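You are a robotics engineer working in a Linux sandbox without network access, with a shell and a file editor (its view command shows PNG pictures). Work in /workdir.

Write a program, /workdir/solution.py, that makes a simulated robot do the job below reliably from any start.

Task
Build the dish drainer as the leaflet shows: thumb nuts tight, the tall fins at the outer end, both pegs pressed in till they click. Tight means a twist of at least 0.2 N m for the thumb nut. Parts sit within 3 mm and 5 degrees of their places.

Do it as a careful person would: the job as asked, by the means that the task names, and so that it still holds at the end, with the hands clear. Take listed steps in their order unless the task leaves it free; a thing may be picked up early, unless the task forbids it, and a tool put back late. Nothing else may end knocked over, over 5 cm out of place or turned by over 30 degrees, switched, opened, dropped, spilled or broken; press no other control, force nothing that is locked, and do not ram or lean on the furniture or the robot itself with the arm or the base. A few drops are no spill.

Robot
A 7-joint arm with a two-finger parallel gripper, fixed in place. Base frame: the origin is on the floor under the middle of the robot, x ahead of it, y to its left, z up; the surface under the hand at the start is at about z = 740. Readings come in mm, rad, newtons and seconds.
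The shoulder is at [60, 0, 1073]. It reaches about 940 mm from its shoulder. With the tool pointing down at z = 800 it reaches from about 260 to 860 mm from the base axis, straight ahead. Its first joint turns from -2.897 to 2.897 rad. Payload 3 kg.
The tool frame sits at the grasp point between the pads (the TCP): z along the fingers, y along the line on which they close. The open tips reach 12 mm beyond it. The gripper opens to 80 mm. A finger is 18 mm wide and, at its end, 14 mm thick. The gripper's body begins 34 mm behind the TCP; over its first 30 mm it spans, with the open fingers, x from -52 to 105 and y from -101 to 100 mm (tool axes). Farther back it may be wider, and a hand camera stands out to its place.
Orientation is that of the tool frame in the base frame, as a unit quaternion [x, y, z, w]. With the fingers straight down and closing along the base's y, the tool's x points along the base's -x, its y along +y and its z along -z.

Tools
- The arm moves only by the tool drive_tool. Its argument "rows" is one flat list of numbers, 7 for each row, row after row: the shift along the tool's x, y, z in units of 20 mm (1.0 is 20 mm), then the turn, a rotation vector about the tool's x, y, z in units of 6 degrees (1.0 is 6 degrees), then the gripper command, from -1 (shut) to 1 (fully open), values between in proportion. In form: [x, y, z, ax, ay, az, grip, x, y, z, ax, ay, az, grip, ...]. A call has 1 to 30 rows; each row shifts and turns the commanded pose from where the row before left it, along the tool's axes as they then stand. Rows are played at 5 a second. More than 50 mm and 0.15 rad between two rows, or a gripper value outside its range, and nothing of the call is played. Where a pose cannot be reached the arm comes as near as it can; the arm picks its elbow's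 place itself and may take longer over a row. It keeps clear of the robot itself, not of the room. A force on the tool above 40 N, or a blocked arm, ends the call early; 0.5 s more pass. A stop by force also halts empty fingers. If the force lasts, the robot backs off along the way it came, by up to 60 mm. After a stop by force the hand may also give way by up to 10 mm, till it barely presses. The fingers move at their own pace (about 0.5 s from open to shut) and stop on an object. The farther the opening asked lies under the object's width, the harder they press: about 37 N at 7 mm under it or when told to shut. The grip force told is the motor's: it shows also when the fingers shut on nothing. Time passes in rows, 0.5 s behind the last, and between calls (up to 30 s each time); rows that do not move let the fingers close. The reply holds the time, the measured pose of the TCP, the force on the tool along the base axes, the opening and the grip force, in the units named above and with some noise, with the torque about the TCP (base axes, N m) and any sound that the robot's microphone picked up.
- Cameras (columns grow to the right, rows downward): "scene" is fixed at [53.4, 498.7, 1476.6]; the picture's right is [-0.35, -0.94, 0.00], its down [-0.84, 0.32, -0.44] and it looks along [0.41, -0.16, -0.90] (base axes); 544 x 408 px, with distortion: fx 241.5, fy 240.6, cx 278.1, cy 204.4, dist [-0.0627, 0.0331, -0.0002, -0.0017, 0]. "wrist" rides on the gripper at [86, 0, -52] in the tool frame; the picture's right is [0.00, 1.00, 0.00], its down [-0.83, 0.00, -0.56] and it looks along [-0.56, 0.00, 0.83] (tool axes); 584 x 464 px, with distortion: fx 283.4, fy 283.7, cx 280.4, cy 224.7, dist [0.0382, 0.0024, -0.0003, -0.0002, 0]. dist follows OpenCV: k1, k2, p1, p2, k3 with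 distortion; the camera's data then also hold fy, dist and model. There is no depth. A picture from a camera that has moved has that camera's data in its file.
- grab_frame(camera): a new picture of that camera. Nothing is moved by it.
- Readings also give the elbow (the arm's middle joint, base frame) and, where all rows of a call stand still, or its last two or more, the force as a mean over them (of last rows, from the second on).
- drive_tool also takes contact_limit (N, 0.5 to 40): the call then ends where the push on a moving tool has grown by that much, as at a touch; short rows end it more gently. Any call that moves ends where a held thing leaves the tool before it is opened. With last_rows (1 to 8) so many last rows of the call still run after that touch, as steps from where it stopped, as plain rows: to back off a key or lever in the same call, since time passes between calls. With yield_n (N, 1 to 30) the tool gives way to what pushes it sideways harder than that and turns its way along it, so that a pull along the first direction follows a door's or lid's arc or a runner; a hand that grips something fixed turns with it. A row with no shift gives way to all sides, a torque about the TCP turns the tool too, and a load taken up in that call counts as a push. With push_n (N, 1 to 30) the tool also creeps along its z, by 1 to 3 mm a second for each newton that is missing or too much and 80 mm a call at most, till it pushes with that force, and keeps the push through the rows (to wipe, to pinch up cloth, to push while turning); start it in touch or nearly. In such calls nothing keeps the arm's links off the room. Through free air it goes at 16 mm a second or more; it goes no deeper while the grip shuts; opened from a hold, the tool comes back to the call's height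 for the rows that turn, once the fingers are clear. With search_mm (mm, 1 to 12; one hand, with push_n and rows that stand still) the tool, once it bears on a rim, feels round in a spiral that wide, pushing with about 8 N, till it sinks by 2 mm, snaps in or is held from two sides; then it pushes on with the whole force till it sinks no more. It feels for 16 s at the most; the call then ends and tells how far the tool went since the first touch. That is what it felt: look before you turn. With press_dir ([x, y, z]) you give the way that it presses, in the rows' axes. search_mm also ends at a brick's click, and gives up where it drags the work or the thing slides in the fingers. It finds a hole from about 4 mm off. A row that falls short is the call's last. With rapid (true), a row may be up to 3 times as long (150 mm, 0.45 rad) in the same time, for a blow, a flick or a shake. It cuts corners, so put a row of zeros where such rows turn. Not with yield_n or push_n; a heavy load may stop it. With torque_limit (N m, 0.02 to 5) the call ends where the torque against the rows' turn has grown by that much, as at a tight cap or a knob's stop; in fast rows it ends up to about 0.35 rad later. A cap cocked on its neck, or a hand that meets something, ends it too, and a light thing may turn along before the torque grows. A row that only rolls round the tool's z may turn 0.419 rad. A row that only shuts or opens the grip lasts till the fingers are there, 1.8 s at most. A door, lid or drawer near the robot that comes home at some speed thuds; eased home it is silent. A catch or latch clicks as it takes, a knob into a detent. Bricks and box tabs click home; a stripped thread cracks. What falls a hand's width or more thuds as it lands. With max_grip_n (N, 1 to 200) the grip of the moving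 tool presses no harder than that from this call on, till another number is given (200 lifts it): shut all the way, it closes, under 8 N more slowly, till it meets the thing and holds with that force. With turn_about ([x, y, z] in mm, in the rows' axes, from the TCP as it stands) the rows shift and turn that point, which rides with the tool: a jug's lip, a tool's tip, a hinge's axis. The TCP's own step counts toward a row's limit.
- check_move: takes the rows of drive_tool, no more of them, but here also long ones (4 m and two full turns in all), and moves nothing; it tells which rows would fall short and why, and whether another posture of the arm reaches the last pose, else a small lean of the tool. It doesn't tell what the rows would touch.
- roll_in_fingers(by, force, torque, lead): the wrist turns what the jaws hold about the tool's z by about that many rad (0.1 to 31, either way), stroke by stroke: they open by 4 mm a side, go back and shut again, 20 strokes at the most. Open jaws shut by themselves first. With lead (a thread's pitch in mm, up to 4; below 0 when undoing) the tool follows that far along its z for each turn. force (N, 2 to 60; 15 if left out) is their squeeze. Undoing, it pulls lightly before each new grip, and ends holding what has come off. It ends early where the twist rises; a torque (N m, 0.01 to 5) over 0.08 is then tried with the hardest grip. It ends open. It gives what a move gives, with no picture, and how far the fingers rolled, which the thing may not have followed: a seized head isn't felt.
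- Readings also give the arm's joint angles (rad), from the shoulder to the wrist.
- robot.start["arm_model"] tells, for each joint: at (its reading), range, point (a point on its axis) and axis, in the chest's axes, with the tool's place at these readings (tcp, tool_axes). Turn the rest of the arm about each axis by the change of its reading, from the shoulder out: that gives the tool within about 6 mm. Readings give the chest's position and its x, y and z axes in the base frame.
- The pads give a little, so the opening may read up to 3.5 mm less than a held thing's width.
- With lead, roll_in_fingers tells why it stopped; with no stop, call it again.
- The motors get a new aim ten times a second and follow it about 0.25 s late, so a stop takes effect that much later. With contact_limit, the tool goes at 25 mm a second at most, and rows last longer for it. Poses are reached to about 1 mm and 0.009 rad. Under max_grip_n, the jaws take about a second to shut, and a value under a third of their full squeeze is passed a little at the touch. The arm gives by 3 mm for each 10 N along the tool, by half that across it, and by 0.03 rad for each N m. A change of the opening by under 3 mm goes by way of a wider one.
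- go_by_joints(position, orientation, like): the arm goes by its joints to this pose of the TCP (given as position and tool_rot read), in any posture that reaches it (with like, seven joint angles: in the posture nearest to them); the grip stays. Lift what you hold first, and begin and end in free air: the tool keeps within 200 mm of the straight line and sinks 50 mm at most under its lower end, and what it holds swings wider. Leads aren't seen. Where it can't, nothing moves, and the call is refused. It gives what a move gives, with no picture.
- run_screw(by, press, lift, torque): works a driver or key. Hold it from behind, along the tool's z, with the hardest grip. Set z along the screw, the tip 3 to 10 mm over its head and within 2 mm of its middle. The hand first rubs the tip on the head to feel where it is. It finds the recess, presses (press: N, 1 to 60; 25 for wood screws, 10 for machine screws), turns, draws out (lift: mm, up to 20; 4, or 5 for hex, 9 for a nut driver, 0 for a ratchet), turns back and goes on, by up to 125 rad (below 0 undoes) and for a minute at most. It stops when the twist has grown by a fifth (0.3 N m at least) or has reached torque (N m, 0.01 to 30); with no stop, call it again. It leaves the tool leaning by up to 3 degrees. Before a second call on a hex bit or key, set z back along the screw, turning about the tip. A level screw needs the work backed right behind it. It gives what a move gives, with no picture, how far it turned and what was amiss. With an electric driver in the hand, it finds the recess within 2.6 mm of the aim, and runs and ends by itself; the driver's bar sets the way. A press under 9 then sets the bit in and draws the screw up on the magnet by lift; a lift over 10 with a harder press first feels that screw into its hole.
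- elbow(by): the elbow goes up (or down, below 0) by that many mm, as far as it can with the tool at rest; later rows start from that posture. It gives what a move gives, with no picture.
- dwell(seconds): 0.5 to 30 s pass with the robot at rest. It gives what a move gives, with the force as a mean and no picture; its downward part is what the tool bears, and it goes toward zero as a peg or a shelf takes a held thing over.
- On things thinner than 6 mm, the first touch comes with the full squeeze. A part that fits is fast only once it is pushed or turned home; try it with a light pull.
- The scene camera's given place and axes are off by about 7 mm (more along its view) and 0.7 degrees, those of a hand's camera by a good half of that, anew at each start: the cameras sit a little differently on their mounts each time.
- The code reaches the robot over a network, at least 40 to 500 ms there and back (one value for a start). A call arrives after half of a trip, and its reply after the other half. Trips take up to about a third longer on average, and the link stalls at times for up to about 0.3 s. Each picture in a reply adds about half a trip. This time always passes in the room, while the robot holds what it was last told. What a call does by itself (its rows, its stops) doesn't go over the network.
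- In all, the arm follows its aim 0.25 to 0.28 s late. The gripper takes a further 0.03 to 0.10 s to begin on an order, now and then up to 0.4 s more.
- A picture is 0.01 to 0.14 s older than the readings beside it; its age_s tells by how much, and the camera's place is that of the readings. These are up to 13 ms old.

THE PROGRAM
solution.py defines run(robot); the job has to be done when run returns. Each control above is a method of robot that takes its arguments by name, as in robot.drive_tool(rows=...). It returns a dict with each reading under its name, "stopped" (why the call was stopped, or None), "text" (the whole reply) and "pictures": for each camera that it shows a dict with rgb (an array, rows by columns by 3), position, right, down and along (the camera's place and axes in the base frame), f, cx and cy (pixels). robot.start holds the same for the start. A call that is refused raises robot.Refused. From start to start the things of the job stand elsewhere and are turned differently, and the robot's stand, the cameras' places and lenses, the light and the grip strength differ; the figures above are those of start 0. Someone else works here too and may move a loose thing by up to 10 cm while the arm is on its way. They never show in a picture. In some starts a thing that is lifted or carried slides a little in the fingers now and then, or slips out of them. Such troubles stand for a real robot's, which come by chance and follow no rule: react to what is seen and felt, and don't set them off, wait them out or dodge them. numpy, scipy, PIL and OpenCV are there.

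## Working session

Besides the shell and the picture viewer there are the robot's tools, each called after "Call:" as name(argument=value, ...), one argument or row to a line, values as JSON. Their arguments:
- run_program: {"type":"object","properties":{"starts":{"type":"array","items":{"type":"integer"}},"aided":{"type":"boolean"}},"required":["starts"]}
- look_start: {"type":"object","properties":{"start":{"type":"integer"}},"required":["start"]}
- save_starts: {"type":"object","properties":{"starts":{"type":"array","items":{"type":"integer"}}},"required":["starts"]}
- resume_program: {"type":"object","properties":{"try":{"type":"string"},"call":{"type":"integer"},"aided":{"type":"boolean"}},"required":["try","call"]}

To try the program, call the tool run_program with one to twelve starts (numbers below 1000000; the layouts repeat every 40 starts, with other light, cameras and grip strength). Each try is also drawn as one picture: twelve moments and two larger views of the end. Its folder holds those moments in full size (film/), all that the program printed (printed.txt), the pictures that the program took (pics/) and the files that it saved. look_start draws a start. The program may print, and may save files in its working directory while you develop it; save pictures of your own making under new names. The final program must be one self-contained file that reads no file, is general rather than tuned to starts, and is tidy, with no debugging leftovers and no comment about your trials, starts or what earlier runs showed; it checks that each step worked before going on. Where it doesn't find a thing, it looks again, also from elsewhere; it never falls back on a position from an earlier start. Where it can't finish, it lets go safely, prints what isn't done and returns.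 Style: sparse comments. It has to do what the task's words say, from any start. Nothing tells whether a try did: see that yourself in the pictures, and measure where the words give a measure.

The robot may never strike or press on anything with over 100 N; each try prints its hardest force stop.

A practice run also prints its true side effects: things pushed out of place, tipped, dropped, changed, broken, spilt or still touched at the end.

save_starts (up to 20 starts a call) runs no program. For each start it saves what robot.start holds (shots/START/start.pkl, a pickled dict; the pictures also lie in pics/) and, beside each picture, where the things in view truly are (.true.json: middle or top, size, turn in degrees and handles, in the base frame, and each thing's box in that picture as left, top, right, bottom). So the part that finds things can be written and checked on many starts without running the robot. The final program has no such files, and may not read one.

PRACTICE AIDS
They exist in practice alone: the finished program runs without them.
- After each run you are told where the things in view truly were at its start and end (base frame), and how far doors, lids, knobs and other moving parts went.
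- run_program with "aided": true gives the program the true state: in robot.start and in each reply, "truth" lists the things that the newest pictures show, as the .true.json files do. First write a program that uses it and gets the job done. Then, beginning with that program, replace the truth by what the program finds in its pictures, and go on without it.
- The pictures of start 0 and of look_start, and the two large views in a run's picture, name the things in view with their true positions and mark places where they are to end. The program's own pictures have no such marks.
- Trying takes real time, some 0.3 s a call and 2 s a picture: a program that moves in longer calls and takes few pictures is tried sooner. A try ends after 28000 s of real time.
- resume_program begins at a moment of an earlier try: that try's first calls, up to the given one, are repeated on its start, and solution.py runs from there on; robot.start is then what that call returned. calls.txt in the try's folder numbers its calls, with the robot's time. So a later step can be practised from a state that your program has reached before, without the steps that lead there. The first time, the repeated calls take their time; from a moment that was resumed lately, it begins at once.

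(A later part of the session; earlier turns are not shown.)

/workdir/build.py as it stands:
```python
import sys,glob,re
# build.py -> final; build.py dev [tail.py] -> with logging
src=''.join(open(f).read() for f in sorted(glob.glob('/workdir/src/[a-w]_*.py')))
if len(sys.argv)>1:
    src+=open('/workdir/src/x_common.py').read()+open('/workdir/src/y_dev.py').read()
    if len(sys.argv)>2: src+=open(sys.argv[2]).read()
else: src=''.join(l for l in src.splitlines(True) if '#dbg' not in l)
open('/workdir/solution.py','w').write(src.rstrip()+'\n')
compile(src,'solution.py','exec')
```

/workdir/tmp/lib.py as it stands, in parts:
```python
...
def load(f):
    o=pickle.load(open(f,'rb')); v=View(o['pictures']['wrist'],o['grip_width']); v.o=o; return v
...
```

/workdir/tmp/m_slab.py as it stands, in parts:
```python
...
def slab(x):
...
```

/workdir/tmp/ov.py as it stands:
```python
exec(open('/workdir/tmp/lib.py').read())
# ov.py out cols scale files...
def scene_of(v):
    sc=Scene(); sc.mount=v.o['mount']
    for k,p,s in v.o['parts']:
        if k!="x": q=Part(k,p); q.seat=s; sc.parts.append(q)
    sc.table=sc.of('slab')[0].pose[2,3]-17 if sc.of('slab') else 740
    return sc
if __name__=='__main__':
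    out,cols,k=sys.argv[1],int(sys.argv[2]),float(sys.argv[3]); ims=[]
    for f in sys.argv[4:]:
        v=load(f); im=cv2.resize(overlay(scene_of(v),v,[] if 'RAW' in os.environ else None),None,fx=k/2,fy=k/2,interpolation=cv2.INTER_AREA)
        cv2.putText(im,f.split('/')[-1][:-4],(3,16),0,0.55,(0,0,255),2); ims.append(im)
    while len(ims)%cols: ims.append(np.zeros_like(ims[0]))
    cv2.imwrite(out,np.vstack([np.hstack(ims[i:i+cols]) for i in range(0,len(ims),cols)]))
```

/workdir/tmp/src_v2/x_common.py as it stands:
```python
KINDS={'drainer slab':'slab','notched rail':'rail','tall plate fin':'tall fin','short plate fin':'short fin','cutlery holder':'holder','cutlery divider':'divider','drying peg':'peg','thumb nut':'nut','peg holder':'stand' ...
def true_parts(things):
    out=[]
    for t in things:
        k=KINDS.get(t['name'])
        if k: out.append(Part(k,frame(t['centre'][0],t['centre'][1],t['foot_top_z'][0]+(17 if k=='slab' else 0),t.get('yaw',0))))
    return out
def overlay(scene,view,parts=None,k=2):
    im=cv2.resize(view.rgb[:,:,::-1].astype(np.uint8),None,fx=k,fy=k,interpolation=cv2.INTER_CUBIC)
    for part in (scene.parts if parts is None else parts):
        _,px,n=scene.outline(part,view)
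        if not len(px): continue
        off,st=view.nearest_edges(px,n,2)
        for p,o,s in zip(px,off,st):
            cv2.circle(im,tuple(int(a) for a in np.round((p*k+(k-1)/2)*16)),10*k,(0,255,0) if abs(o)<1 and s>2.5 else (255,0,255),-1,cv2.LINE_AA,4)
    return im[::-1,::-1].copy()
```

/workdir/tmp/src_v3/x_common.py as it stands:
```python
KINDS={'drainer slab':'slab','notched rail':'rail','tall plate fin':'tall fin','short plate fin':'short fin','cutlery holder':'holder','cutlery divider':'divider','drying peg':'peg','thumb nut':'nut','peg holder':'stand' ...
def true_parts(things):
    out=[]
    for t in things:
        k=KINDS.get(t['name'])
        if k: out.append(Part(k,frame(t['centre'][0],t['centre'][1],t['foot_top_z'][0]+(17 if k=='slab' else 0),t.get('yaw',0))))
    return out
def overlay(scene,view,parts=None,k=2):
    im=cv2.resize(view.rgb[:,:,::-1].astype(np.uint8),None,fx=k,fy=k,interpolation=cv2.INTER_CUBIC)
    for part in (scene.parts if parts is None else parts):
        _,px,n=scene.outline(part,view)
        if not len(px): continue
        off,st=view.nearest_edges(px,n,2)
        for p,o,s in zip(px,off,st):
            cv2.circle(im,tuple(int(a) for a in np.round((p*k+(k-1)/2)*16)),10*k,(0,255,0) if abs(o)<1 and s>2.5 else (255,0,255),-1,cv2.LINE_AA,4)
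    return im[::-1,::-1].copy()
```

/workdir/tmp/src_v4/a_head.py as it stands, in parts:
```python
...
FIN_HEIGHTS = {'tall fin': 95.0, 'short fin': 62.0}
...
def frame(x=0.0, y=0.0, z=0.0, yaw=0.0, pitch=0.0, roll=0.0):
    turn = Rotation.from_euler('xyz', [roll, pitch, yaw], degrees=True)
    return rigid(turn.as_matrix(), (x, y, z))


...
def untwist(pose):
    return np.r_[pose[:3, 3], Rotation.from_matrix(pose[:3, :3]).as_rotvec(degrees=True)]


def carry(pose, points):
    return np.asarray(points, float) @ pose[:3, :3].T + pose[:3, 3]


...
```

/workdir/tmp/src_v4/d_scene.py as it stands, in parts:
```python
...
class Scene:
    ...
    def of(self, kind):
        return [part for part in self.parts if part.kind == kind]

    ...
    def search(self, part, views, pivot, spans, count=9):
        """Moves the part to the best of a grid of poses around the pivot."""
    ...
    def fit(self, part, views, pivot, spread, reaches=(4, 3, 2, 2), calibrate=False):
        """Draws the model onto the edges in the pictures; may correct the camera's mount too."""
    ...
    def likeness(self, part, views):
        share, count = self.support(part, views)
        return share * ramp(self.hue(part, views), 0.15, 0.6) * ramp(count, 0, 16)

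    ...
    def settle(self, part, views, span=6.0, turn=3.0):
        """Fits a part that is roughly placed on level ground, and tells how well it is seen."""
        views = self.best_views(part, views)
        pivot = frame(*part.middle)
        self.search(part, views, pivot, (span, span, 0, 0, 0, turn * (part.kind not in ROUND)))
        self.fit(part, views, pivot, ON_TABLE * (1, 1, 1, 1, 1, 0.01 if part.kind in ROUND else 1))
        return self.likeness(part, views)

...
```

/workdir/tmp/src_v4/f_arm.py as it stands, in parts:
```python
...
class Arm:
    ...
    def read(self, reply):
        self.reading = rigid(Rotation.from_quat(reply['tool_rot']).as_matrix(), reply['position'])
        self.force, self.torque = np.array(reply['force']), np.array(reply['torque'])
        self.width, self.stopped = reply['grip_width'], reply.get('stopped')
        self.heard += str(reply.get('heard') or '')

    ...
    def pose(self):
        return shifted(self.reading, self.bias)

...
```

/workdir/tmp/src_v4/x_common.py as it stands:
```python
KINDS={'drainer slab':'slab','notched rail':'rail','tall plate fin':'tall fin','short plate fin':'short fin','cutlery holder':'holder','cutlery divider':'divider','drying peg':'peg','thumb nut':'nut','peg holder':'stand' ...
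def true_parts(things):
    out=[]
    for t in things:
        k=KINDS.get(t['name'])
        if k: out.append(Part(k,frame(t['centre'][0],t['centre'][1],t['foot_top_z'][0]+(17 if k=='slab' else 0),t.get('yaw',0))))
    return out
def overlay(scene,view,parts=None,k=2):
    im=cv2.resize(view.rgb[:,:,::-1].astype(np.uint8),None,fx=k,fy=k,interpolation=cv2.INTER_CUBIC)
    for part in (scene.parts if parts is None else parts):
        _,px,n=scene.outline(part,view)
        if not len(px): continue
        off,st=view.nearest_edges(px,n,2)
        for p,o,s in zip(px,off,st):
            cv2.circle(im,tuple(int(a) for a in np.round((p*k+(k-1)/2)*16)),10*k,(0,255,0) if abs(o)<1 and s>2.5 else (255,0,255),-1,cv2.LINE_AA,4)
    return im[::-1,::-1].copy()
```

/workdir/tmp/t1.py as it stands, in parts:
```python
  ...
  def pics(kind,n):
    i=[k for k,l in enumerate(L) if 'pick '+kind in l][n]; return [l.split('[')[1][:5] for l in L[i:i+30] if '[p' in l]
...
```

```bash
cd /workdir; cat > tmp/jd.py <<'E'
# jd.py RUN...: true errors of the parts at the end of aided runs
import glob,pickle,sys,numpy as np
N=[27.0*(i-2.5)-72 for i in range(6)]
SEAT={'notched rail':[(-72,y,11) for y in(-45,45)],'thumb nut':[(-72+x,y,30) for x in(-104,104) for y in(-45,45)],'tall plate fin':[(x,0,49) for x in N[:3]],
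'short plate fin':[(x,0,32.5) for x in N[3:]],'cutlery holder':[(124.8,38.2,41)],'cutlery divider':[(124.8,38.2,54.5)],'drying peg':[(85,-42,50.2),(160,-42,50.2)]}
for d in sorted(sum([glob.glob('/workdir/runs/%s*'%a) for a in sys.argv[1:]],[])):
    got={}
    for f in sorted(glob.glob(d+'/p*.pkl'))[-8:]:
        o=pickle.load(open(f,'rb')); T=o.get('truth',[]); S=[t for t in T if t['name']=='drainer slab']
        if not S: continue
        s=[p for k,p,_ in o['parts'] if k=='slab'][0]
        for t in T:
            if t['name'] in SEAT:
                p=(np.array(t['centre'])-[*S[0]['centre'][:2],757])@s[:3,:3]; e=[p-q for q in SEAT[t['name']]]; i=int(np.argmin(np.linalg.norm(e,axis=1)))
                got[t['name'],i]=(e[i],t['tilt'],(t['yaw']-S[0]['yaw']+90)%180-90 if t['name'] not in('thumb nut','drying peg') else 0)
    bad=['%s%d %s t%s y%d'%(k[0].split()[0],k[1],e.round(1),ti,y) for k,(e,ti,y) in sorted(got.items()) if np.linalg.norm(e)>1.9 or ti>2 or abs(y)>2]
    print(d.split('/')[-1],len(got),'; '.join(bad)[:200])
E
python3 tmp/jd.py 024 026 027; grep -h -A14 "to slab.*up \[-0.[12]" runs/024_start84/log.txt | cut -c1-130 | head -70
```

```text
024_start80 0 
024_start81 15 
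024_start82 15 
024_start83 15 
024_start84 15 short2 [-1.9  0.1  0.5] t0 y0
024_start85 15 
024_start86 16 
024_start87 0 
024_start88 15 cutlery0 [-0.4 -2.9  0.5] t0 y0
024_start89 15 
024_start90 16 
024_start91 15 
026_start100 13 cutlery0 [1.2 1.6 0.5] t180 y0; cutlery0 [1.2 1.6 0. ] t0 y0; thumb2 [ 309.8 -174.2  -38.9] t0 y0
026_start101 12 cutlery0 [ 155.7 -121.    -2.5] t0 y-5; cutlery0 [ 77.3 154.8 -17. ] t0 y-51; drying1 [175.9 -45.8   0.9] t0 y0; short2 [213.8 190.5  37.5] t90 y-89; thumb0 [-254.  -146.8  -39. ] t0 y0; thumb2 [ 413.
026_start80 14 drying0 [-392.9  173.     0.9] t0 y0; drying1 [ 1.7 -1.5  0.8] t1 y0; thumb1 [-177.3  229.7  -38.9] t0 y0; thumb3 [358.3 110.  -39. ] t0 y0
026_start87 14 thumb1 [-221.7  106.   -38.9] t0 y0; thumb3 [309.8  51.7 -39. ] t0 y0
026_start92 14 cutlery0 [125.5 -39.1  -2.4] t0 y5; drying1 [146.1  45.3   0.9] t0 y0; thumb0 [-108.6 -144.   -39. ] t0 y0; thumb2 [ 302.1 -136.6  -38.9] t0 y0; thumb3 [398.4 -25.9 -38.9] t0 y0
026_start93 12 drying1 [ 239.9 -134.4    0.9] t0 y0; thumb2 [ 373.4 -226.9  -38.9] t0 y0
026_start94 12 drying1 [136.2 -27.6 -41.1] t109 y0; thumb2 [ 358.8 -237.2  -38.8] t0 y0
026_start95 13 thumb1 [-178.5  192.9  -38.9] t0 y0; thumb3 [359.6  73.8 -39. ] t0 y0
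026_start96 14 cutlery0 [224.2  -0.9 -69.5] t90 y-17; drying1 [160.9   3.9   0.8] t13 y0; thumb0 [-305.2 -146.4  -39. ] t0 y0; thumb2 [ 297.9 -132.2  -39. ] t0 y0
026_start97 13 short1 [-1.7  0.6  0.5] t0 y0; thumb0 [-190.1  -19.8  -39. ] t0 y0; thumb2 [186.2 -92.9 -39. ] t0 y0
026_start98 13 thumb1 [-211.7  154.4  -38.9] t0 y0; thumb3 [282.7 108.  -39. ] t0 y0
026_start99 12 cutlery0 [ 166.  -122.1   -2.5] t0 y-3; cutlery0 [150.6 -19.3 -29. ] t90 y-11; drying1 [242.5 -48.8   0.8] t0 y0; thumb2 [ 388.9 -224.3  -39. ] t0 y0
027_start102 8 cutlery0 [186.6 -60.   -2.5] t0 y7; cutlery0 [144.  41. -17.] t0 y1; drying1 [206.4  26.5   0.8] t0 y0; notched0 [ 258.  -126.5  -17. ] t0 y8; short0 [-194.2   21.9  -10.5] t0 y15; tall0 [-146.9   13.
027_start103 15 
027_start104 13 cutlery0 [232.3   5.7  -2.5] t0 y-31; cutlery0 [310.4 165.1 -17. ] t0 y-10; drying1 [247.1 109.1   0.8] t0 y0; notched0 [ 64.8 -16.6 283. ] t79 y0; notched1 [ 60.  -20.8 305. ] t79 y0; short0 [-105.  
027_start105 15 
027_start106 15 
027_start107 15 
027_start108 15 
027_start109 13 cutlery0 [144.5 -96.   -2. ] t0 y-3; cutlery0 [195.7  59.2 -16.6] t0 y17; drying1 [221.2 -20.5   1.5] t0 y0; short0 [0.2 0.4 0.4] t4 y0; tall1 [-1.9  0.3  0.8] t2 y0
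027_start110 15 cutlery0 [198.4 -38.3  -2.4] t0 y18; cutlery0 [ -51.7 -234.8    8.1] t6 y16; drying1 [215.9  59.2   0.9] t0 y0
027_start111 16 
027_start112 15 
027_start113 15 
 979   to slab [342. 475. 763.] up [-0.2  0.   1. ] tool [-6.  9. -1.]
 983   [p0579]
 983   in hand 0.73 [-0.  -0.  -0.1 -0.1  0.1 -0.2]
 983   in hand 0.73 [-0.9  0.  -0.8 -0.1  1.3 -0.1]
 983   slab [ 0.1 -0.4  0. ] 0.99 117
 990   down [-0.   0.9 -1.2] [0.  1.  0.1] in row 13: the force on the tool
 994   [p0587]
 994   slab [-0.2 -0.1 -0.1] 0.94 141
 994   sits short fin [ 1.3  0.9  0.8  0.   4.1 -0.2] 0.80
 996   [p0589]
 999   [p0591]
1002   [p0593]
1002   sits short fin [ 2.1  0.5  1.8  0.  -5.5 -0. ] 0.41
1002   WARN not seated short fin
1006   [p0595]
--
1042   to slab [342. 474. 763.] up [-0.2  0.   1. ] tool [-6.  9. -1.]
1044   [p0615]
1044   in hand 0.43 [ 0.1 -0.2 -0.1  0.1  0.1 -0.3]
1044   in hand 0.29 [-3.2  0.  -0.8  0.   4.3 -0. ]
1044   slab [-0.1 -0.1  0.1] 0.97 114
1049   down [0.3 0.6 5.6] [ 0.5  0.2 -0.6] in row 10: the force on the tool
1051   down [1.2 0.9 1.1] [-0.1  0.5 -0.9] in row 5: the force on the tool 
1055   [p0624]
1055   slab [-0.  -0.3 -0. ] 0.96 147
1055   sits short fin [ 1.3  0.9  0.  -0.  -3.8  0. ] 0.33
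1058   [p0626]
1060   [p0628]
1063   [p0630]
1063   sits short fin [ 0.4  0.7  2.7 -0.  -2.6  0. ] 0.45
1063   WARN not seated short fin
--
1103   to slab [342. 474. 763.] up [-0.2  0.   1. ] tool [-6.  9. -1.]
1104   [p0652]
1104   in hand 0.52 [ 0.3 -0.1 -0.3  0.1  0.2 -0.2]
1104   in hand 0.52 [ 0.3 -0.1 -0.5  0.1  0.3 -0.1]
1104   slab [ 0.1 -0.1  0.1] 0.97 114
1110   down [-0.  -0.1 -0.1] [-0.4  2.4  2.7] 
1114   [p0660]
1114   slab [-0.2 -0.  -0. ] 0.96 139
1114   sits short fin [2.1 0.9 0.2 0.  0.7 0.1] 0.23
1117   [p0662]
1120   [p0664]
1123   [p0666]
1123   sits short fin [-0.4  0.3  2.4  0.  -2.6  0. ] 0.46
1123   WARN not seated short fin
1128   [p0668]
--
1163   to slab [342. 474. 763.] up [-0.2  0.   1. ] tool [-6.  9. -1.]
1164   [p0688]
1164   in hand 0.85 [ 0.  -0.1 -0.2  0.1 -0.  -0. ]
1164   in hand 0.87 [-0.7 -0.1 -0.7  0.1  0.8  0.1]
1164   slab [ 0.3 -0.2  0.1] 0.97 114
1170   down [-0.2  1.   4.2] [ 0.7 -0.3  0.2] in row 11: the force on the tool
1172   down [-0.2  0.9 -1.8] [-0.1 -0.3  4.1] 
1176   [p0697]
1176   slab [-0.2  0.1  0. ] 0.96 140
1176   sits short fin [ 1.1  0.9  1.1  0.   4.2 -0.1] 0.84
1178   [p0699]
1181   [p0701]
1184   [p0703]
1184   sits short fin [ 2.2  0.7  1.4  0.  -5.6 -0. ] 0.44
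1184   WARN not seated short fin
--
1224   to slab [342. 474. 763.] up [-0.2  0.   1. ] tool [-6.  9. -1.]
1225   [p0725]
1225   in hand 0.51 [ 0.1 -0.1  0.2  0.   0.4 -0.2]
1225   in hand 0.44 [-2.3 -0.   0.5  0.   3.3 -0.1]
1225   slab [-0.  -0.1  0.1] 0.96 115
1231   down [1.2 1.5 7.6] [2.  2.  1.4] in row 10: the force on the tool
```

```bash
cd /workdir; cat > tmp/sf.py <<'E'
# sf.py RUN...: measured 'sits' of short fins against the truth
import glob,pickle,sys,re,numpy as np
np.set_printoptions(suppress=True,precision=1,linewidth=200)
N=[27.0*(i-2.5)-72 for i in range(6)]
for d in sorted(sum([glob.glob('/workdir/runs/%s*'%a) for a in sys.argv[1:]],[])):
    L=open(d+'/log.txt').read().splitlines(); pic=None; first=False
    for i,l in enumerate(L):
        if '[p' in l: pic=l.split('[')[1][:5]
        if 'to slab' in l and 'up [-0.' in l and 'up [-0. ' not in l: first=True
        if 'to slab' in l and ('up [-0. ' in l or 'up [0. ' in l): first=False
        if ('sits short' in l or 'fallen short' in l or 'dragged' in l) and first:
            o=pickle.load(open(d+'/'+pic+'.pkl','rb')); T=o.get('truth',[]); S=[t for t in T if t['name']=='drainer slab']
            s=[p for k,p,_ in o['parts'] if k=='slab'][0]; out=''
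            for t in T:
                if t['name']=='short plate fin':
                    p=(np.array(t['centre'])-s[:3,3])@s[:3,:3]-(N[3],0,32.5)
                    if np.linalg.norm(p)<14: out='%s t%s foot %.0f'%(p,t['tilt'],t['foot_top_z'][0]-759)
            print(d[-3:],pic,re.sub(' +',' ',l)[5:80],'|',out)
E
python3 tmp/sf.py 024 027
```

```text
t81 p0677 sits short fin [ 0.3 0.4 0.2 0. -0. 0.1] 0.92 | [-0.9  2.   0.3] t0 foot 0
t81 p0695 sits short fin [-0.9 0. 0.4 0. 1.2 -0. ] 0.90 | [-0.9  2.2  0.3] t0 foot 0
t81 p0713 sits short fin [0.1 0.4 0.3 0. 0.2 0. ] 0.89 | [-1.1  2.2  0.3] t0 foot 0
t82 p0583 sits short fin [-0.6 0.5 -0.1 -0. -0.1 -0.2] 0.84 | [-0.5 -1.  -0.1] t0 foot 0
t82 p0601 sits short fin [-1.9 0.7 0.3 -0. 1.2 -0.1] 0.93 | [-0.5 -0.8 -0.1] t0 foot 0
t82 p0619 sits short fin [-1.5 0.5 0.6 0. 0.9 -0.1] 0.86 | [-0.3 -0.9 -0.1] t0 foot 0
t83 p0580 sits short fin [-0.4 0.6 0.8 -0. 0.1 -0.5] 0.89 | [0.4 1.2 0.3] t0 foot 0
t83 p0600 sits short fin [-1.4 1.1 0.9 -0. 0.8 -0.6] 0.92 | [0.5 1.2 0.3] t0 foot 0
t83 p0620 sits short fin [-0.7 0.8 0.7 -0. 0.1 -0.6] 0.75 | [0.4 1.2 0.3] t0 foot 0
t84 p0587 sits short fin [ 1.3 0.9 0.8 0. 4.1 -0.2] 0.80 | [2.7 0.1 2.3] t8 foot 1
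t84 p0593 sits short fin [ 2.1 0.5 1.8 0. -5.5 -0. ] 0.41 | [2.9 0.2 2.3] t8 foot 1
t84 p0599 fallen short fin [346. 472. 791.] up [ 1.4 -0. 9.9] 0.90 0.72 | [ 2.8 -0.3  2.2] t8 foot 1
t84 p0605 fallen short fin [346. 472. 792.] up [-1.4 -0. 9.9] 0.90 0.73 | [ 2.8 -0.3  2.2] t8 foot 1
t84 p0624 sits short fin [ 1.3 0.9 0. -0. -3.8 0. ] 0.33 | [3.7 0.5 4.2] t10 foot 3
t84 p0630 sits short fin [ 0.4 0.7 2.7 -0. -2.6 0. ] 0.45 | [3.8 0.8 4.2] t10 foot 3
t84 p0636 fallen short fin [346. 472. 794.] up [-1.8 -0.1 9.8] 0.92 0.71 | [3.6 0.6 4.2] t10 foot 3
t84 p0642 fallen short fin [346. 472. 794.] up [-1.8 -0.1 9.8] 0.92 0.74 | [3.6 0.6 4.2] t10 foot 3
t84 p0660 sits short fin [2.1 0.9 0.2 0. 0.7 0.1] 0.23 | [2.7 0.1 3.2] t9 foot 2
t84 p0666 sits short fin [-0.4 0.3 2.4 0. -2.6 0. ] 0.46 | [2.9 0.1 3.2] t9 foot 2
t84 p0672 fallen short fin [346. 472. 793.] up [ 1.7 -0.1 9.9] 0.92 0.72 | [ 3.  -0.2  3.2] t9 foot 2
t84 p0678 fallen short fin [346. 472. 793.] up [-1.7 0.2 9.9] 0.92 0.76 | [ 3.  -0.2  3.2] t9 foot 2
t84 p0697 sits short fin [ 1.1 0.9 1.1 0. 4.2 -0.1] 0.84 | [2.7 0.1 2.2] t8 foot 1
t84 p0703 sits short fin [ 2.2 0.7 1.4 0. -5.6 -0. ] 0.44 | [2.9 0.  2.2] t8 foot 1
t84 p0709 fallen short fin [346. 472. 792.] up [1.4 0. 9.9] 0.92 0.73 | [ 2.9 -0.1  2.1] t8 foot 1
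t84 p0715 fallen short fin [345. 473. 792.] up [-1.5 -0.1 9.9] 0.89 0.73 | [ 2.9 -0.1  2.1] t8 foot 1
t84 p0734 sits short fin [-1.1 0.7 0.4 0. 0.1 -0.1] 0.88 | [0.1 0.4 0.1] t0 foot 0
t84 p0753 sits short fin [-1. 0.5 0.3 0. 0.2 -0. ] 0.90 | [0.2 0.6 0.1] t0 foot 0
t84 p0771 sits short fin [-1.5 1.9 -0.4 -0.1 0.6 -0.1] 0.88 | [0.1 0.6 0.1] t0 foot 0
t85 p0544 sits short fin [-0.8 0.3 0.5 0.1 0. -0. ] 0.88 | [0.3 0.3 0.2] t0 foot 0
t85 p0562 sits short fin [-0.8 0.6 0.4 0. -0.1 0. ] 0.86 | [0.2 0.2 0.2] t0 foot 0
t85 p0580 sits short fin [-0.8 0.1 0.3 0. -0.1 0. ] 0.84 | [0.2 0.3 0.2] t0 foot 0
t86 p0590 sits short fin [-1.2 0.8 0.4 0.1 -0. -0. ] 0.85 | [ 0.1 -0.2  0. ] t0 foot 0
t86 p0608 sits short fin [-1.4 0.7 0.3 0. 0.1 -0.2] 0.85 | [ 0.  -0.1  0. ] t0 foot 0
t86 p0626 sits short fin [-1.3 0.4 0.7 0. 0. -0.2] 0.80 | [-0.1  0.1  0. ] t0 foot 0
t88 p0649 sits short fin [-0.1 0.5 0.5 0. -0. 0.5] 0.93 | [-1.3  0.6 -0.3] t0 foot 0
t88 p0669 sits short fin [-1. -0.2 0.7 0.1 0.9 0.3] 0.92 | [-1.4  0.8 -0.3] t0 foot 0
t88 p0688 sits short fin [-1.1 -0.1 0.6 0.1 0.9 0.3] 0.88 | [-1.5  0.9 -0.3] t0 foot 0
t89 p0610 sits short fin [-1. 0.3 0.4 0. -0. -0. ] 0.90 | [0.1 0.1 0.6] t0 foot 0
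t89 p0628 sits short fin [-1.3 0.3 0.5 0. 0.3 -0.1] 0.90 | [0.4 0.4 0.6] t0 foot 0
t89 p0648 sits short fin [-1.8 0.5 0.5 0. 0.8 -0.1] 0.90 | [0.4 0.1 0.6] t0 foot 0
t90 p0545 sits short fin [-0.6 0.6 -0.3 0. -0. 0.6] 0.93 | [-1.6  0.   0. ] t0 foot 0
t90 p0564 sits short fin [-0.6 0.6 -0.4 0. -0.2 0.6] 0.87 | [-1.6  0.2  0. ] t0 foot 0
t90 p0584 sits short fin [-0.9 -0.6 0.2 0.1 0.2 0.5] 0.79 | [-1.5 -1.1  0. ] t0 foot 0
t91 p0666 sits short fin [-1. 0. 0.4 -0. 0. -0.1] 0.88 | [0.2 0.9 0.2] t0 foot 0
t91 p0684 sits short fin [-1.3 -0.3 0. 0. 0.1 -0.1] 0.92 | [0.1 1.1 0.2] t0 foot 0
t91 p0702 sits short fin [-1.8 0.6 0.3 -0. 0.7 -0.1] 0.94 | [0.2 1.2 0.2] t0 foot 0
103 p0606 sits short fin [-1.4 0.4 0.4 0.1 0.1 -0. ] 0.83 | [-0.2  0.8  0.1] t0 foot 0
103 p0625 sits short fin [-1.3 0.7 0.6 0. -0.1 -0. ] 0.79 | [-0.   0.7  0.1] t0 foot 0
103 p0644 sits short fin [-1.5 0.9 0.5 0. 0.1 -0. ] 0.79 | [-0.   0.6  0.1] t0 foot 0
105 p0553 sits short fin [-1. 0.4 0.6 0. -0. 0.1] 0.87 | [ 0.   1.1 -0.1] t0 foot 0
105 p0572 sits short fin [-2.2 0.1 1.7 -0.1 1. -0.2] 0.91 | [-0.2  1.3 -0.1] t0 foot 0
105 p0593 sits short fin [-2.4 0.6 1.3 0. 4. -0.2] 0.83 | [-0.1  1.2 -0.1] t0 foot 0
106 p0637 sits short fin [-0.6 1.1 0.8 0.1 0.1 0.7] 0.87 | [ 1.  -0.5  0.1] t0 foot 0
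106 p0658 sits short fin [-1.6 1.3 0.9 0.1 1.2 0.6] 0.85 | [1.4 0.4 0.1] t0 foot 0
106 p0677 sits short fin [-0.6 0.5 0.8 0.1 0. 0.6] 0.85 | [0.9 0.4 0.1] t0 foot 0
108 p0582 sits short fin [-1. 0.8 0.3 0. -0. 0.4] 0.86 | [-1.9  1.   0.4] t0 foot 0
108 p0601 sits short fin [-1. 0.9 0.4 0. 0. 0.4] 0.89 | [-2.1  1.   0.4] t0 foot 0
108 p0621 sits short fin [-1. 1. 0.6 0. 0.1 0.3] 0.88 | [-2.1  1.   0.4] t0 foot 0
109 p0599 sits short fin [-4.1 1.7 1.2 0. 6.4 0.2] 0.86 | [ 1.2 -0.7  6. ] t7 foot 5
109 p0605 sits short fin [ 2.2 0.5 5. 0. 2. -0.1] 0.81 | [ 0.9 -0.4  6. ] t7 foot 5
109 p0611 fallen short fin [469. 387. 796.] up [-0. 0. 10.] 0.82 0.65 | [ 1.1 -0.9  5.8] t7 foot 5
109 p0617 fallen short fin [467. 389. 796.] up [-1.3 0.1 9.9] 0.94 0.75 | [ 1.1 -0.9  5.8] t7 foot 5
109 p0634 fallen short fin [465. 390. 797.] up [-1.9 -0. 9.8] 0.92 0.73 | [-1.5 -2.6  5.8] t11 foot 6
109 p0640 fallen short fin [464. 390. 797.] up [-1.9 0. 9.8] 0.93 0.80 | [-1.5 -2.6  5.8] t11 foot 6
109 p0687 sits short fin [-2.5 1. 1.2 0.1 4.7 0. ] 0.85 | [ 0.2 -0.5  2.6] t5 foot 2
109 p0693 sits short fin [-2. 0.5 2.7 0.1 4.9 -0. ] 0.91 | [ 0.2 -0.5  2.6] t5 foot 2
109 p0699 fallen short fin [464. 388. 793.] up [-0. 0. 10.] 0.88 0.68 | [ 0.1 -1.   2.7] t5 foot 2
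109 p0705 fallen short fin [463. 388. 793.] up [-0. 0. 10.] 0.85 0.67 | [ 0.1 -1.   2.7] t5 foot 2
109 p0711 dragged [ 8. -3.9 -0.1] [-4.8 -0.9 5.1] None | [ 0.1 -1.   2.7] t5 foot 2
109 p0723 fallen short fin [464. 389. 793.] up [-1.8 -0.1 9.8] 0.90 0.69 | [ 1.5 -0.9  1.7] t10 foot 1
109 p0729 fallen short fin [463. 389. 793.] up [-1.8 -0. 9.8] 0.93 0.77 | [ 1.5 -0.9  1.7] t10 foot 1
109 p0750 sits short fin [-2.7 1.3 1.4 0.1 4.8 0. ] 0.86 | [-0.3 -0.8  2.7] t5 foot 2
109 p0756 sits short fin [ 1.3 0.6 2.5 0. 1.7 -0.1] 0.84 | [-0.6 -0.5  2.6] t5 foot 2
109 p0762 fallen short fin [464. 388. 793.] up [-0. 0. 10.] 0.89 0.69 | [-0.4 -1.1  2.7] t5 foot 2
109 p0768 fallen short fin [463. 388. 793.] up [ 0.4 -0.2 10. ] 0.86 0.65 | [-0.4 -1.1  2.7] t5 foot 2
109 p0774 dragged [-8.5 1.1 -0.9] [1.7 2. 3.3] None | [-0.4 -1.1  2.7] t5 foot 2
109 p0786 fallen short fin [460. 390. 793.] up [-0.2 0.5 10. ] 0.91 0.67 | [-1.8 -1.2  1.7] t2 foot 0
109 p0792 fallen short fin [461. 390. 792.] up [-0.1 0.4 10. ] 0.94 0.73 | [-1.8 -1.2  1.7] t2 foot 0
109 p0798 dragged [-3.5 -8.4 -1.1] [0.7 2.7 3.6] None | [-1.8 -1.2  1.7] t2 foot 0
109 p0810 fallen short fin [462. 391. 790.] up [-0. 0. 10.] 0.92 0.67 | [-1.2 -0.5 -0.3] t1 foot 0
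109 p0816 fallen short fin [462. 391. 790.] up [-0. 0. 10.] 0.92 0.73 | [-1.2 -0.5 -0.3] t1 foot 0
109 p0822 dragged [-7.8 -5.3 0.5] [1.8 1.9 3.9] None | [-1.2 -0.5 -0.3] t1 foot 0
109 p0834 fallen short fin [461. 391. 790.] up [-0.2 0.3 10. ] 0.92 0.68 | [-1.8 -1.2 -0.3] t0 foot 0
109 p0840 fallen short fin [461. 391. 790.] up [-0. 0. 10.] 0.92 0.73 | [-1.8 -1.2 -0.3] t0 foot 0
109 p0846 dragged [-5.2 -6.6 0.3] [3. 3.3 3.9] None | [-1.8 -1.2 -0.3] t0 foot 0
109 p0858 fallen short fin [469. 397. 790.] up [-0.2 -1.3 9.9] 0.62 0.46 | [-1.8 -1.2 -0.3] t0 foot 0
109 p0864 fallen short fin [461. 391. 790.] up [-0. 0. 10.] 0.91 0.72 | [-1.8 -1.2 -0.3] t0 foot 0
109 p0870 dragged [-4.9 -8.7 0.9] [2. 2.7 5.9] None | [-1.8 -1.2 -0.3] t0 foot 0
109 p0882 fallen short fin [461. 391. 791.] up [-0. 0. 10.] 0.91 0.66 | [-1.8 -1.2 -0.3] t0 foot 0
109 p0888 fallen short fin [461. 391. 790.] up [-0. 0. 10.] 0.92 0.72 | [-1.8 -1.2 -0.3] t0 foot 0
109 p0894 dragged [-3.9 -7.6 1. ] [2.4 2.4 4.7] None | [-1.8 -1.2 -0.3] t0 foot 0
109 p0906 fallen short fin [462. 391. 790.] up [-0. 0. 10.] 0.92 0.67 | [-1.8 -1.2 -0.3] t0 foot 0
109 p0912 fallen short fin [461. 391. 791.] up [-0. 0. 10.] 0.92 0.73 | [-1.8 -1.2 -0.3] t0 foot 0
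109 p0918 dragged [ 8. -2.5 0.7] [-6.1 -3.3 8.1] None | [-1.8 -1.2 -0.3] t0 foot 0
109 p0930 fallen short fin [463. 389. 791.] up [-0. 0. 10.] 0.86 0.63 | [-0.4 -1.1 -0.3] t4 foot 0
109 p0936 fallen short fin [463. 389. 790.] up [-0. 0. 10.] 0.87 0.67 | [-0.4 -1.1 -0.3] t4 foot 0
109 p0942 dragged [-2.5 -8.8 0.9] [2.2 1.8 3.7] None | [-0.4 -1.1 -0.3] t4 foot 0
109 p0954 fallen short fin [469. 395. 790.] up [-0.5 -1.1 9.9] 0.58 0.44 | [-0.4 -1.1 -0.3] t4 foot 0
109 p0960 fallen short fin [463. 389. 791.] up [ 0. -0. 10.] 0.86 0.63 | [-0.4 -1.1 -0.3] t4 foot 0
109 p0966 dragged [-2.7 -9.2 0.3] [1.3 1.9 3.7] None | [-0.4 -1.1 -0.3] t4 foot 0
109 p0978 fallen short fin [463. 390. 791.] up [-0.6 -0. 10. ] 0.89 0.65 | [-0.4 -1.1 -0.3] t4 foot 0
109 p0984 fallen short fin [462. 389. 790.] up [ 0.7 -0.1 10. ] 0.90 0.64 | [-0.4 -1.1 -0.3] t4 foot 0
109 p0990 dragged [5.8 6.3 0.3] [-3.4 -2.9 5.9] None | [-0.4 -1.1 -0.3] t4 foot 0
110 p0684 sits short fin [-0.8 0.2 0.4 0. 0.1 -0.1] 0.82 | [-0.2  1.5 -0.3] t0 foot 0
110 p0703 sits short fin [-2.2 0.5 0.6 -0. 1.5 -0.1] 0.79 | [-0.4  1.8 -0.3] t0 foot 0
110 p0722 sits short fin [-0.8 0.2 0.3 -0. 0. -0. ] 0.64 | [-0.4  1.5 -0.3] t0 foot 0
111 p0556 sits short fin [-2.6 0.7 0.4 -0. 4. -0.1] 0.37 | [ 3.  -0.7  0.9] t7 foot 1
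111 p0575 sits short fin [-1.4 0.8 0.6 0. 3.7 -0.1] 0.77 | [-0.2 -0.6 -0.1] t0 foot 0
111 p0594 sits short fin [-0.8 0.6 0.3 -0. 0. -0.1] 0.81 | [ 0.1 -0.6 -0.1] t0 foot 0
112 p0554 sits short fin [-0.7 0.1 0.5 -0. 0.2 -0.7] 0.89 | [-1.5  0.2  0.1] t0 foot 0
112 p0575 sits short fin [-0.5 0.2 0.5 -0. 0.1 -0.5] 0.88 | [-1.5  0.6  0.1] t0 foot 0
112 p0596 sits short fin [-0.6 0. 0.5 -0. 0.1 -0.6] 0.87 | [-1.5  0.3  0.1] t0 foot 0
113 p0637 sits short fin [-1.4 0.7 0.7 0. 0.1 -0.1] 0.88 | [-2.8  1.7  0.2] t0 foot 0
113 p0656 sits short fin [-1.2 0.7 0.7 -0. -0.1 -0.1] 0.81 | [-2.9  1.5  0.2] t0 foot 0
113 p0675 sits short fin [-1.5 0.7 0.7 0. 0.1 -0.2] 0.83 | [-2.9  1.5  0.2] t0 foot 0
```

```bash
cd /workdir; grep -c "brush" runs/024_start84/solution.py runs/026_start93/solution.py runs/027_start111/solution.py; grep -B14 -A3 "p0556" runs/027_start111/log.txt | cut -c1-150; sed -n 545,558p runs/027_start111/calls.txt | cut -c1-260; sed -n 592,600p runs/027_start109/calls.txt | cut -c1-260;  sed -n 680,688p runs/027_start109/calls.txt | cut -c1-260; python3 tmp/sf.py 026 | awk '{print}' | grep -v "t0 foot 0"
```

```text
runs/024_start84/solution.py:0
runs/026_start93/solution.py:1
runs/027_start111/solution.py:1
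 973   slab [0.2 0.1 0. ] 0.94 185
 973   sits tall fin [-0.6  0.7 -0.3 -0.  -0.2 -0.1] 0.98
 973 pick short fin [583.7 426.4 779.5] w 10 at [ 0.  0. 62.] tool [-33.   0.  -0.] cost 0
 978   [p0539]
 978   seen 1.00 [-0.7  1.2 -0.   0.  -0.  -0. ]
 981   [p0541]
 981   seen 1.00 [ 0.1 -0.6 -0.  -0.  -0.  -0. ]
 985   width 9.5 [-0.6  0.2  0. ] [-0.2 -0.1  0.1 -0.   0.3 -0.1] None
 988   to slab [611. 207. 763.] up [-0.2  0.   1. ] tool [-23.   8.  -3.]
 992   [p0547]
 992   in hand 0.84 [ 0.1  0.1 -0.1 -0.  -0.1  0.1]
 992   in hand 0.93 [ 1.4  0.   0.6 -0.  -1.6  0.1]
 992   slab [ 0.   0.1 -0. ] 0.95 112
 999   down [ 0.2 -0.4 -0.4] [ 0.6  1.1 -0.5] in row 12: the force on the tool
1006   [p0556]
1006   slab [ 0.2 -0.2  0. ] 0.97 115
1006   sits short fin [-2.6  0.7  0.4 -0.   4.  -0.1] 0.37
1006 pick short fin [573.9 528.9 779.5] w 10 at [ 0.  0. 62.] tool [-40.  -0.   0.] cost 0
545 988.3 s drive_tool
546 992.4 s drive_tool
547 992.6 s grab_frame
548 994.1 s drive_tool
549 995.0 s drive_tool
550 995.9 s drive_tool
551 999.2 s drive_tool
552 1000.7 s drive_tool
553 1002.4 s drive_tool
554 1003.9 s drive_tool
555 1005.5 s drive_tool
556 1005.7 s grab_frame
557 1010.4 s drive_tool
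558 1010.6 s grab_frame
592 1058.9 s drive_tool
593 1060.2 s drive_tool
594 1071.7 s drive_tool
595 1072.8 s drive_tool
596 1074.5 s drive_tool
597 1075.9 s drive_tool
598 1077.4 s drive_tool
599 1077.6 s grab_frame
600 1080.5 s drive_tool
680 1228.3 s drive_tool
681 1231.4 s drive_tool
682 1241.3 s drive_tool
683 1242.4 s drive_tool
684 1244.1 s drive_tool
685 1245.6 s drive_tool
686 1247.1 s drive_tool
687 1247.2 s grab_frame
688 1250.0 s drive_tool
t92 p0340 fallen short fin [360. 508. 781.] up [-5.8 2.1 7.9] 0.93 0.84 | 
t92 p0346 fallen short fin [360. 508. 781.] up [ 5.8 -2.1 7.9] 0.91 0.80 | 
```

```bash
cd /workdir; cat tmp/lib.py; cat > tmp/st.py <<'E'
import os; os.environ['QUIET']='1'
__name__='x'; exec(open('/workdir/tmp/ov.py').read())
import re
np.set_printoptions(suppress=True,precision=1,linewidth=200)
NAMES={v:k for k,v in KINDS.items()}
def mis(part,seat):
    u=untwist(inv(seat)@part.pose)
    return max(norm(part.middle-carry(seat,part.shape.middle))/3,norm(u[3:])/5)
def trials(sc,part,views):
    seat=sc.of('slab')[0].pose@part.seat; out=[]
    part.pose=seat
    sc.fit(part,views,seat,(1,1,1,0.3,3 if part.kind in FIN_HEIGHTS else 0.3,0.3),(6,4,3,2))
    out.append((sc.likeness(part,views),mis(part,seat),untwist(inv(seat)@part.pose)))
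    part.pose=seat@frame(z=3); pivot=seat@frame(z=19)
    sc.search(part,views,pivot,(1.5,0,3,4,12,0),7) if 0 else sc.search(part,views,pivot,(0,0,3,4,12,0),13)
    sc.fit(part,views,pivot,(0.6,1,1,1,2,0.3),(3,3,2,2))
    out.append((sc.likeness(part,views),mis(part,seat),untwist(inv(seat)@part.pose)))
    part.pose=seat
    return out
for d in sorted(sum([glob.glob('/workdir/runs/%s*'%a) for a in sys.argv[1:]],[])):
    L=open(d+'/log.txt').read().splitlines(); pics=[]; last=None
    for i,l in enumerate(L):
        if '[p' in l: pics.append(l.split('[')[1][:5])
        if ' to slab' in l: last=np.array([float(x) for x in re.findall(r'-?\d+\.?\d*',l.split('slab')[1])[:3]])
        if 'sits' in l and 'fin' in l and 'sits' not in L[i-1] and 'sits' not in (L+[''])[i+1]:
            n=3 if all('[p' in x for x in L[i-3:i]) else 1
            vs=[load(d+'/'+p+'.pkl') for p in pics[-n:]]; sc=scene_of(vs[-1]); slab=sc.of('slab')[0]
            if n==1: sc.fit(slab,vs,slab.pose,np.array([0.4,0.4,0.02,0.01,0.01,0.15]))
            else: sc.settle(slab,vs,1,0.3)
            for p in sc.parts:
                if p.seat is not None: p.pose=slab.pose@p.seat
            c=[p for p in sc.parts if p.seat is not None and 'fin' in p.kind]
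            part=min(c,key=lambda p:norm(p.pose[:3,3]-last))
            T=[t for t in vs[-1].o['truth'] if t['name']==NAMES[part.kind] and norm(t['centre']-part.middle)<13]
            tr=trials(sc,part,vs)
            if not T: continue
            t=T[0]; bad=t['tilt']>2 or t['foot_top_z'][0]>760
            pick=tr[1] if tr[1][0]-0.03>tr[0][0] else tr[0]
            if bad or pick[1]>0.6 or tr[1][1]>0.6 and tr[1][0]>tr[0][0]-0.05: print(d[-3:],pics[-1],n,part.kind[0],'BAD' if bad else 'ok ','t%d f%d'%(t['tilt'],t['foot_top_z'][0]-759),' | '.join('%.2f %.2f %s'%x for x in tr),flush=True)
E
python3 build.py dev; time OMP_NUM_THREADS=1 python3 tmp/st.py 024 027
```

```text
import glob,pickle,time,sys,os
_src=''.join(open(f).read() for f in sorted(glob.glob('/workdir/src/[a-w]_*.py')))
open('/workdir/tmp/_all.py','w').write(_src)
exec(compile(_src,'/workdir/tmp/_all.py','exec'))
np.set_printoptions(suppress=True,precision=2,linewidth=200)
def note(*a): print(*a) if 'QUIET' not in os.environ else 0
exec(open('/workdir/src/x_common.py').read())
def load(f):
    o=pickle.load(open(f,'rb')); v=View(o['pictures']['wrist'],o['grip_width']); v.o=o; return v
STARTS=(0,1,3,4,8,10,12,22,24,30,32,38)
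def survey(s): return [load(f'/workdir/runs/009_start{s}/{n}.pkl') for n in 'v0 v1 v2 v3 v4 v5 c0 c1 c2 c3'.split()]
def truths(views):
    seen={}
    for v in views:
        for t in v.o.get('truth',[]): seen[(t['name'],tuple(t['centre']))]=t
    return list(seen.values())
GT=pickle.load(open('/workdir/tmp/gt.pkl','rb'))
def gt_scene(s):
    sc=Scene(); sc.mount=GT[s][0].copy(); sc.parts=[Part(k,p) for k,p in GT[s][1]]; sc.table=sc.of('slab')[0].pose[2,3]-17; return sc
t81 p0695 1 s ok  t0 f0 0.90 0.23 [-0.9  0.   0.4  0.   1.2 -0. ] | 0.86 1.01 [-0.9 -0.9  2.8 -4.2  1.5  0. ]
t82 p0619 1 s ok  t0 f0 0.86 0.44 [-1.5  0.5  0.6  0.   0.9 -0.1] | 0.88 0.67 [-1.4  0.2  1.6 -1.2  1.  -0.1]
t83 p0560 1 t ok  t0 f0 0.99 0.38 [-0.3  1.1  0.3 -0.   0.  -0.2] | 0.97 0.81 [-0.   1.5  0.9  4.  -0.2 -0.2]
t83 p0600 1 s ok  t0 f0 0.92 0.57 [-1.4  1.1  0.9 -0.   0.8 -0.6] | 0.88 1.34 [-1.4  0.1  3.4 -3.8  1.3 -0.4]
t83 p0620 1 s ok  t0 f0 0.75 0.41 [-0.7  0.8  0.7 -0.   0.1 -0.6] | 0.80 1.20 [-1.4 -0.2  3.1 -3.7  1.3 -0.3]
t84 p0542 1 t ok  t1 f0 0.92 0.67 [ 2.5  0.4  0.9 -0.  -0.9 -0.4] | 0.78 0.65 [-0.   0.6  1.5  2.   0.6 -0. ]
t84 p0560 1 t ok  t0 f0 0.99 0.43 [-0.8  0.9  0.6 -0.   0.2 -0.1] | 0.99 0.81 [-0.2  1.7  0.9  4.  -0.2 -0.1]
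t84 p0587 1 s BAD t8 f1 0.80 1.25 [ 1.3  0.9  0.8  0.   4.1 -0.2] | 0.94 1.87 [-2.6 -0.1  5.1 -4.1  8.4  0.2]
t84 p0593 3 s BAD t8 f1 0.41 1.11 [ 2.1  0.5  1.8  0.  -5.5 -0. ] | 0.89 1.65 [-2.7  0.5  2.7 -0.   8.2 -0.1]
t84 p0624 1 s BAD t10 f3 0.33 0.75 [ 1.3  0.9  0.  -0.  -3.8  0. ] | 0.96 1.85 [-1.4  0.5  4.8 -0.2  8.5 -0.2]
t84 p0630 3 s BAD t10 f3 0.45 0.97 [ 0.4  0.7  2.7 -0.  -2.6  0. ] | 0.90 2.01 [-2.9  0.3  5.  -0.7 10.  -0. ]
t84 p0660 1 s BAD t9 f2 0.23 0.88 [2.1 0.9 0.2 0.  0.7 0.1] | 0.88 1.63 [-0.9  1.2  2.8  3.7  7.2 -0.2]
t84 p0666 3 s BAD t9 f2 0.46 0.99 [-0.4  0.3  2.4  0.  -2.6  0. ] | 0.88 1.91 [-3.   0.6  3.8  1.1  9.5 -0. ]
t84 p0697 1 s BAD t8 f1 0.84 1.22 [ 1.1  0.9  1.1  0.   4.2 -0.1] | 0.99 1.70 [-2.9  0.5  3.5 -1.   8.5 -0.1]
t84 p0703 3 s BAD t8 f1 0.44 1.11 [ 2.2  0.7  1.4  0.  -5.6 -0. ] | 0.89 1.65 [-2.6  0.5  2.4 -0.   8.2 -0.1]
t84 p0753 1 s ok  t0 f0 0.90 0.36 [-1.   0.5  0.3  0.   0.2 -0. ] | 0.91 1.13 [-1.2 -1.7  3.4 -3.9  0.9  0.1]
t84 p0771 1 s ok  t0 f0 0.88 0.77 [-1.5  1.9 -0.4 -0.1  0.6 -0.1] | 0.88 1.15 [-1.6  1.1  2.3 -2.6  1.1 -0.1]
t85 p0562 1 s ok  t0 f0 0.86 0.36 [-0.8  0.6  0.4  0.  -0.1  0. ] | 0.84 0.76 [-0.6  0.   1.9 -2.   0.1  0.1]
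t85 p0580 1 s ok  t0 f0 0.84 0.31 [-0.8  0.1  0.3  0.  -0.1  0. ] | 0.82 0.77 [-0.6 -0.5  2.1 -2.6  0.   0.1]
t88 p0595 1 t ok  t0 f0 0.98 0.27 [ 0.8  0.5  0.4 -0.  -0.5  0.2] | 0.96 0.81 [ 0.8  1.6  0.4  4.  -0.4  0.2]
t89 p0553 1 t ok  t2 f0 1.00 0.47 [-0.5  0.6  1.2 -0.   1.3  0. ] | 1.00 0.62 [-0.5  0.7  1.6  1.8  1.3 -0. ]
t89 p0648 1 s ok  t0 f0 0.90 0.51 [-1.8  0.5  0.5  0.   0.8 -0.1] | 0.86 1.24 [-1.7 -0.4  3.1 -4.3  1.2  0. ]
t90 p0509 1 t ok  t0 f0 0.97 0.62 [-0.3  1.7 -0.8 -0.  -0.   0.1] | 0.93 0.42 [-0.2  0.5  0.5  2.  -0.   0.1]
103 p0550 1 t ok  t0 f0 0.99 0.53 [-0.5  1.5  0.1 -0.  -0.   0.1] | 0.98 0.81 [-0.6  1.2  1.2  4.   0.   0.1]
103 p0644 1 s ok  t0 f0 0.79 0.59 [-1.5  0.9  0.5  0.   0.1 -0. ] | 0.74 1.14 [-1.  -0.2  3.  -3.   0.4 -0. ]
105 p0533 1 t ok  t0 f0 0.98 0.42 [-0.3  0.6 -0.9  0.  -0.4 -0.1] | 0.96 0.84 [ 0.   0.9 -0.3  4.1 -0.6 -0. ]
105 p0553 1 s ok  t0 f0 0.87 0.40 [-1.   0.4  0.6  0.  -0.   0.1] | 0.83 0.64 [-0.9  0.2  1.7 -0.6  0.3  0.1]
105 p0572 1 s BAD t6 f-1 0.91 0.80 [-2.2  0.1  1.7 -0.1  1.  -0.2] | 0.87 1.80 [-1.6 -0.1  5.3 -1.8  1.5 -0.2]
105 p0593 1 s BAD t4 f0 0.83 0.80 [-2.4  0.6  1.3  0.   4.  -0.2] | 0.91 1.49 [-2.2  0.   4.2 -3.2  4.4 -0. ]
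107 p0714 1 s ok  t0 f0 0.97 0.38 [-0.4 -1.   0.4 -0.   0.3 -0.2] | 0.92 0.68 [-0.3 -1.1 -0.4 -3.4  0.1 -0. ]
108 p0527 1 t ok  t0 f0 0.98 0.27 [-0.1  0.6  0.5 -0.  -0.1  0.1] | 0.96 0.80 [ 0.   1.6  0.6  4.  -0.2  0.1]
109 p0538 1 t BAD t3 f0 0.40 0.44 [-0.   0.8  0.7 -0.  -0.9 -0.1] | 0.98 1.02 [-0.1  1.   1.4  2.6 -2.9  0. ]
109 p0558 1 t ok  t2 f0 0.94 0.74 [ 1.9  1.  -0.1 -0.   0.1 -0.2] | 0.89 1.05 [-0.6  1.1  2.2  3.9  1.8 -0.2]
109 p0578 1 t ok  t2 f0 0.99 0.76 [-0.5  1.   0.1 -0.  -1.9 -0.2] | 0.97 0.92 [-0.   1.5  0.4  4.1 -2.1 -0.2]
109 p0599 1 s BAD t7 f5 0.86 1.27 [-4.1  1.7  1.2  0.   6.4  0.2] | 0.84 2.07 [-3.2  1.2  6.4  2.   7.4 -0.3]
109 p0605 3 s BAD t7 f5 0.81 1.99 [ 2.2  0.5  5.   0.   2.  -0.1] | 0.93 2.02 [-3.   0.5  6.2  0.4  7.2 -0. ]
109 p0687 1 s BAD t5 f2 0.85 0.93 [-2.5  1.   1.2  0.1  4.7  0. ] | 0.84 1.53 [-2.6  0.5  4.7 -0.6  6.   0.1]
109 p0693 3 s BAD t5 f2 0.91 0.98 [-2.   0.5  2.7  0.1  4.9 -0. ] | 0.92 1.05 [-2.3  0.7  2.9  0.8  5.2 -0. ]
109 p0750 1 s BAD t5 f2 0.86 0.96 [-2.7  1.3  1.4  0.1  4.8  0. ] | 0.83 1.63 [-2.6  0.6  4.9 -0.6  6.   0. ]
109 p0756 3 s BAD t5 f2 0.84 1.13 [ 1.3  0.6  2.5  0.   1.7 -0.1] | 0.93 1.08 [-2.4  0.6  3.1  0.5  5.4  0. ]
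110 p0665 1 t ok  t0 f0 0.83 0.44 [-0.  -1.2  0.6  0.  -0.3  0.1] | 0.87 0.83 [-0.1 -2.2 -0.2 -4.1 -0.3 -0.1]
110 p0722 1 s ok  t0 f0 0.64 0.27 [-0.8  0.2  0.3 -0.   0.  -0. ] | 0.63 0.72 [-0.5 -0.9  2.2 -1.7  0.5  0.2]
111 p0537 1 t ok  t0 f0 0.98 0.35 [-0.6  0.7 -0.3 -0.  -0.2 -0.1] | 0.97 0.67 [-0.   1.1 -0.2  3.3 -0.5 -0.1]
111 p0556 1 s BAD t7 f1 0.37 0.80 [-2.6  0.7  0.4 -0.   4.  -0.1] | 0.80 1.53 [-2.4  0.4  2.3 -0.2  7.6 -0.1]
111 p0575 1 s BAD t4 f0 0.77 0.75 [-1.4  0.8  0.6  0.   3.7 -0.1] | 0.90 1.54 [-2.2  0.2  4.6 -1.   5.5 -0. ]
111 p0594 1 s ok  t0 f0 0.81 0.37 [-0.8  0.6  0.3 -0.   0.  -0.1] | 0.82 0.67 [-0.8  0.2  1.6 -1.8  0.3  0. ]
real	0m20.637s
user	0m19.273s
sys	0m1.283s
```

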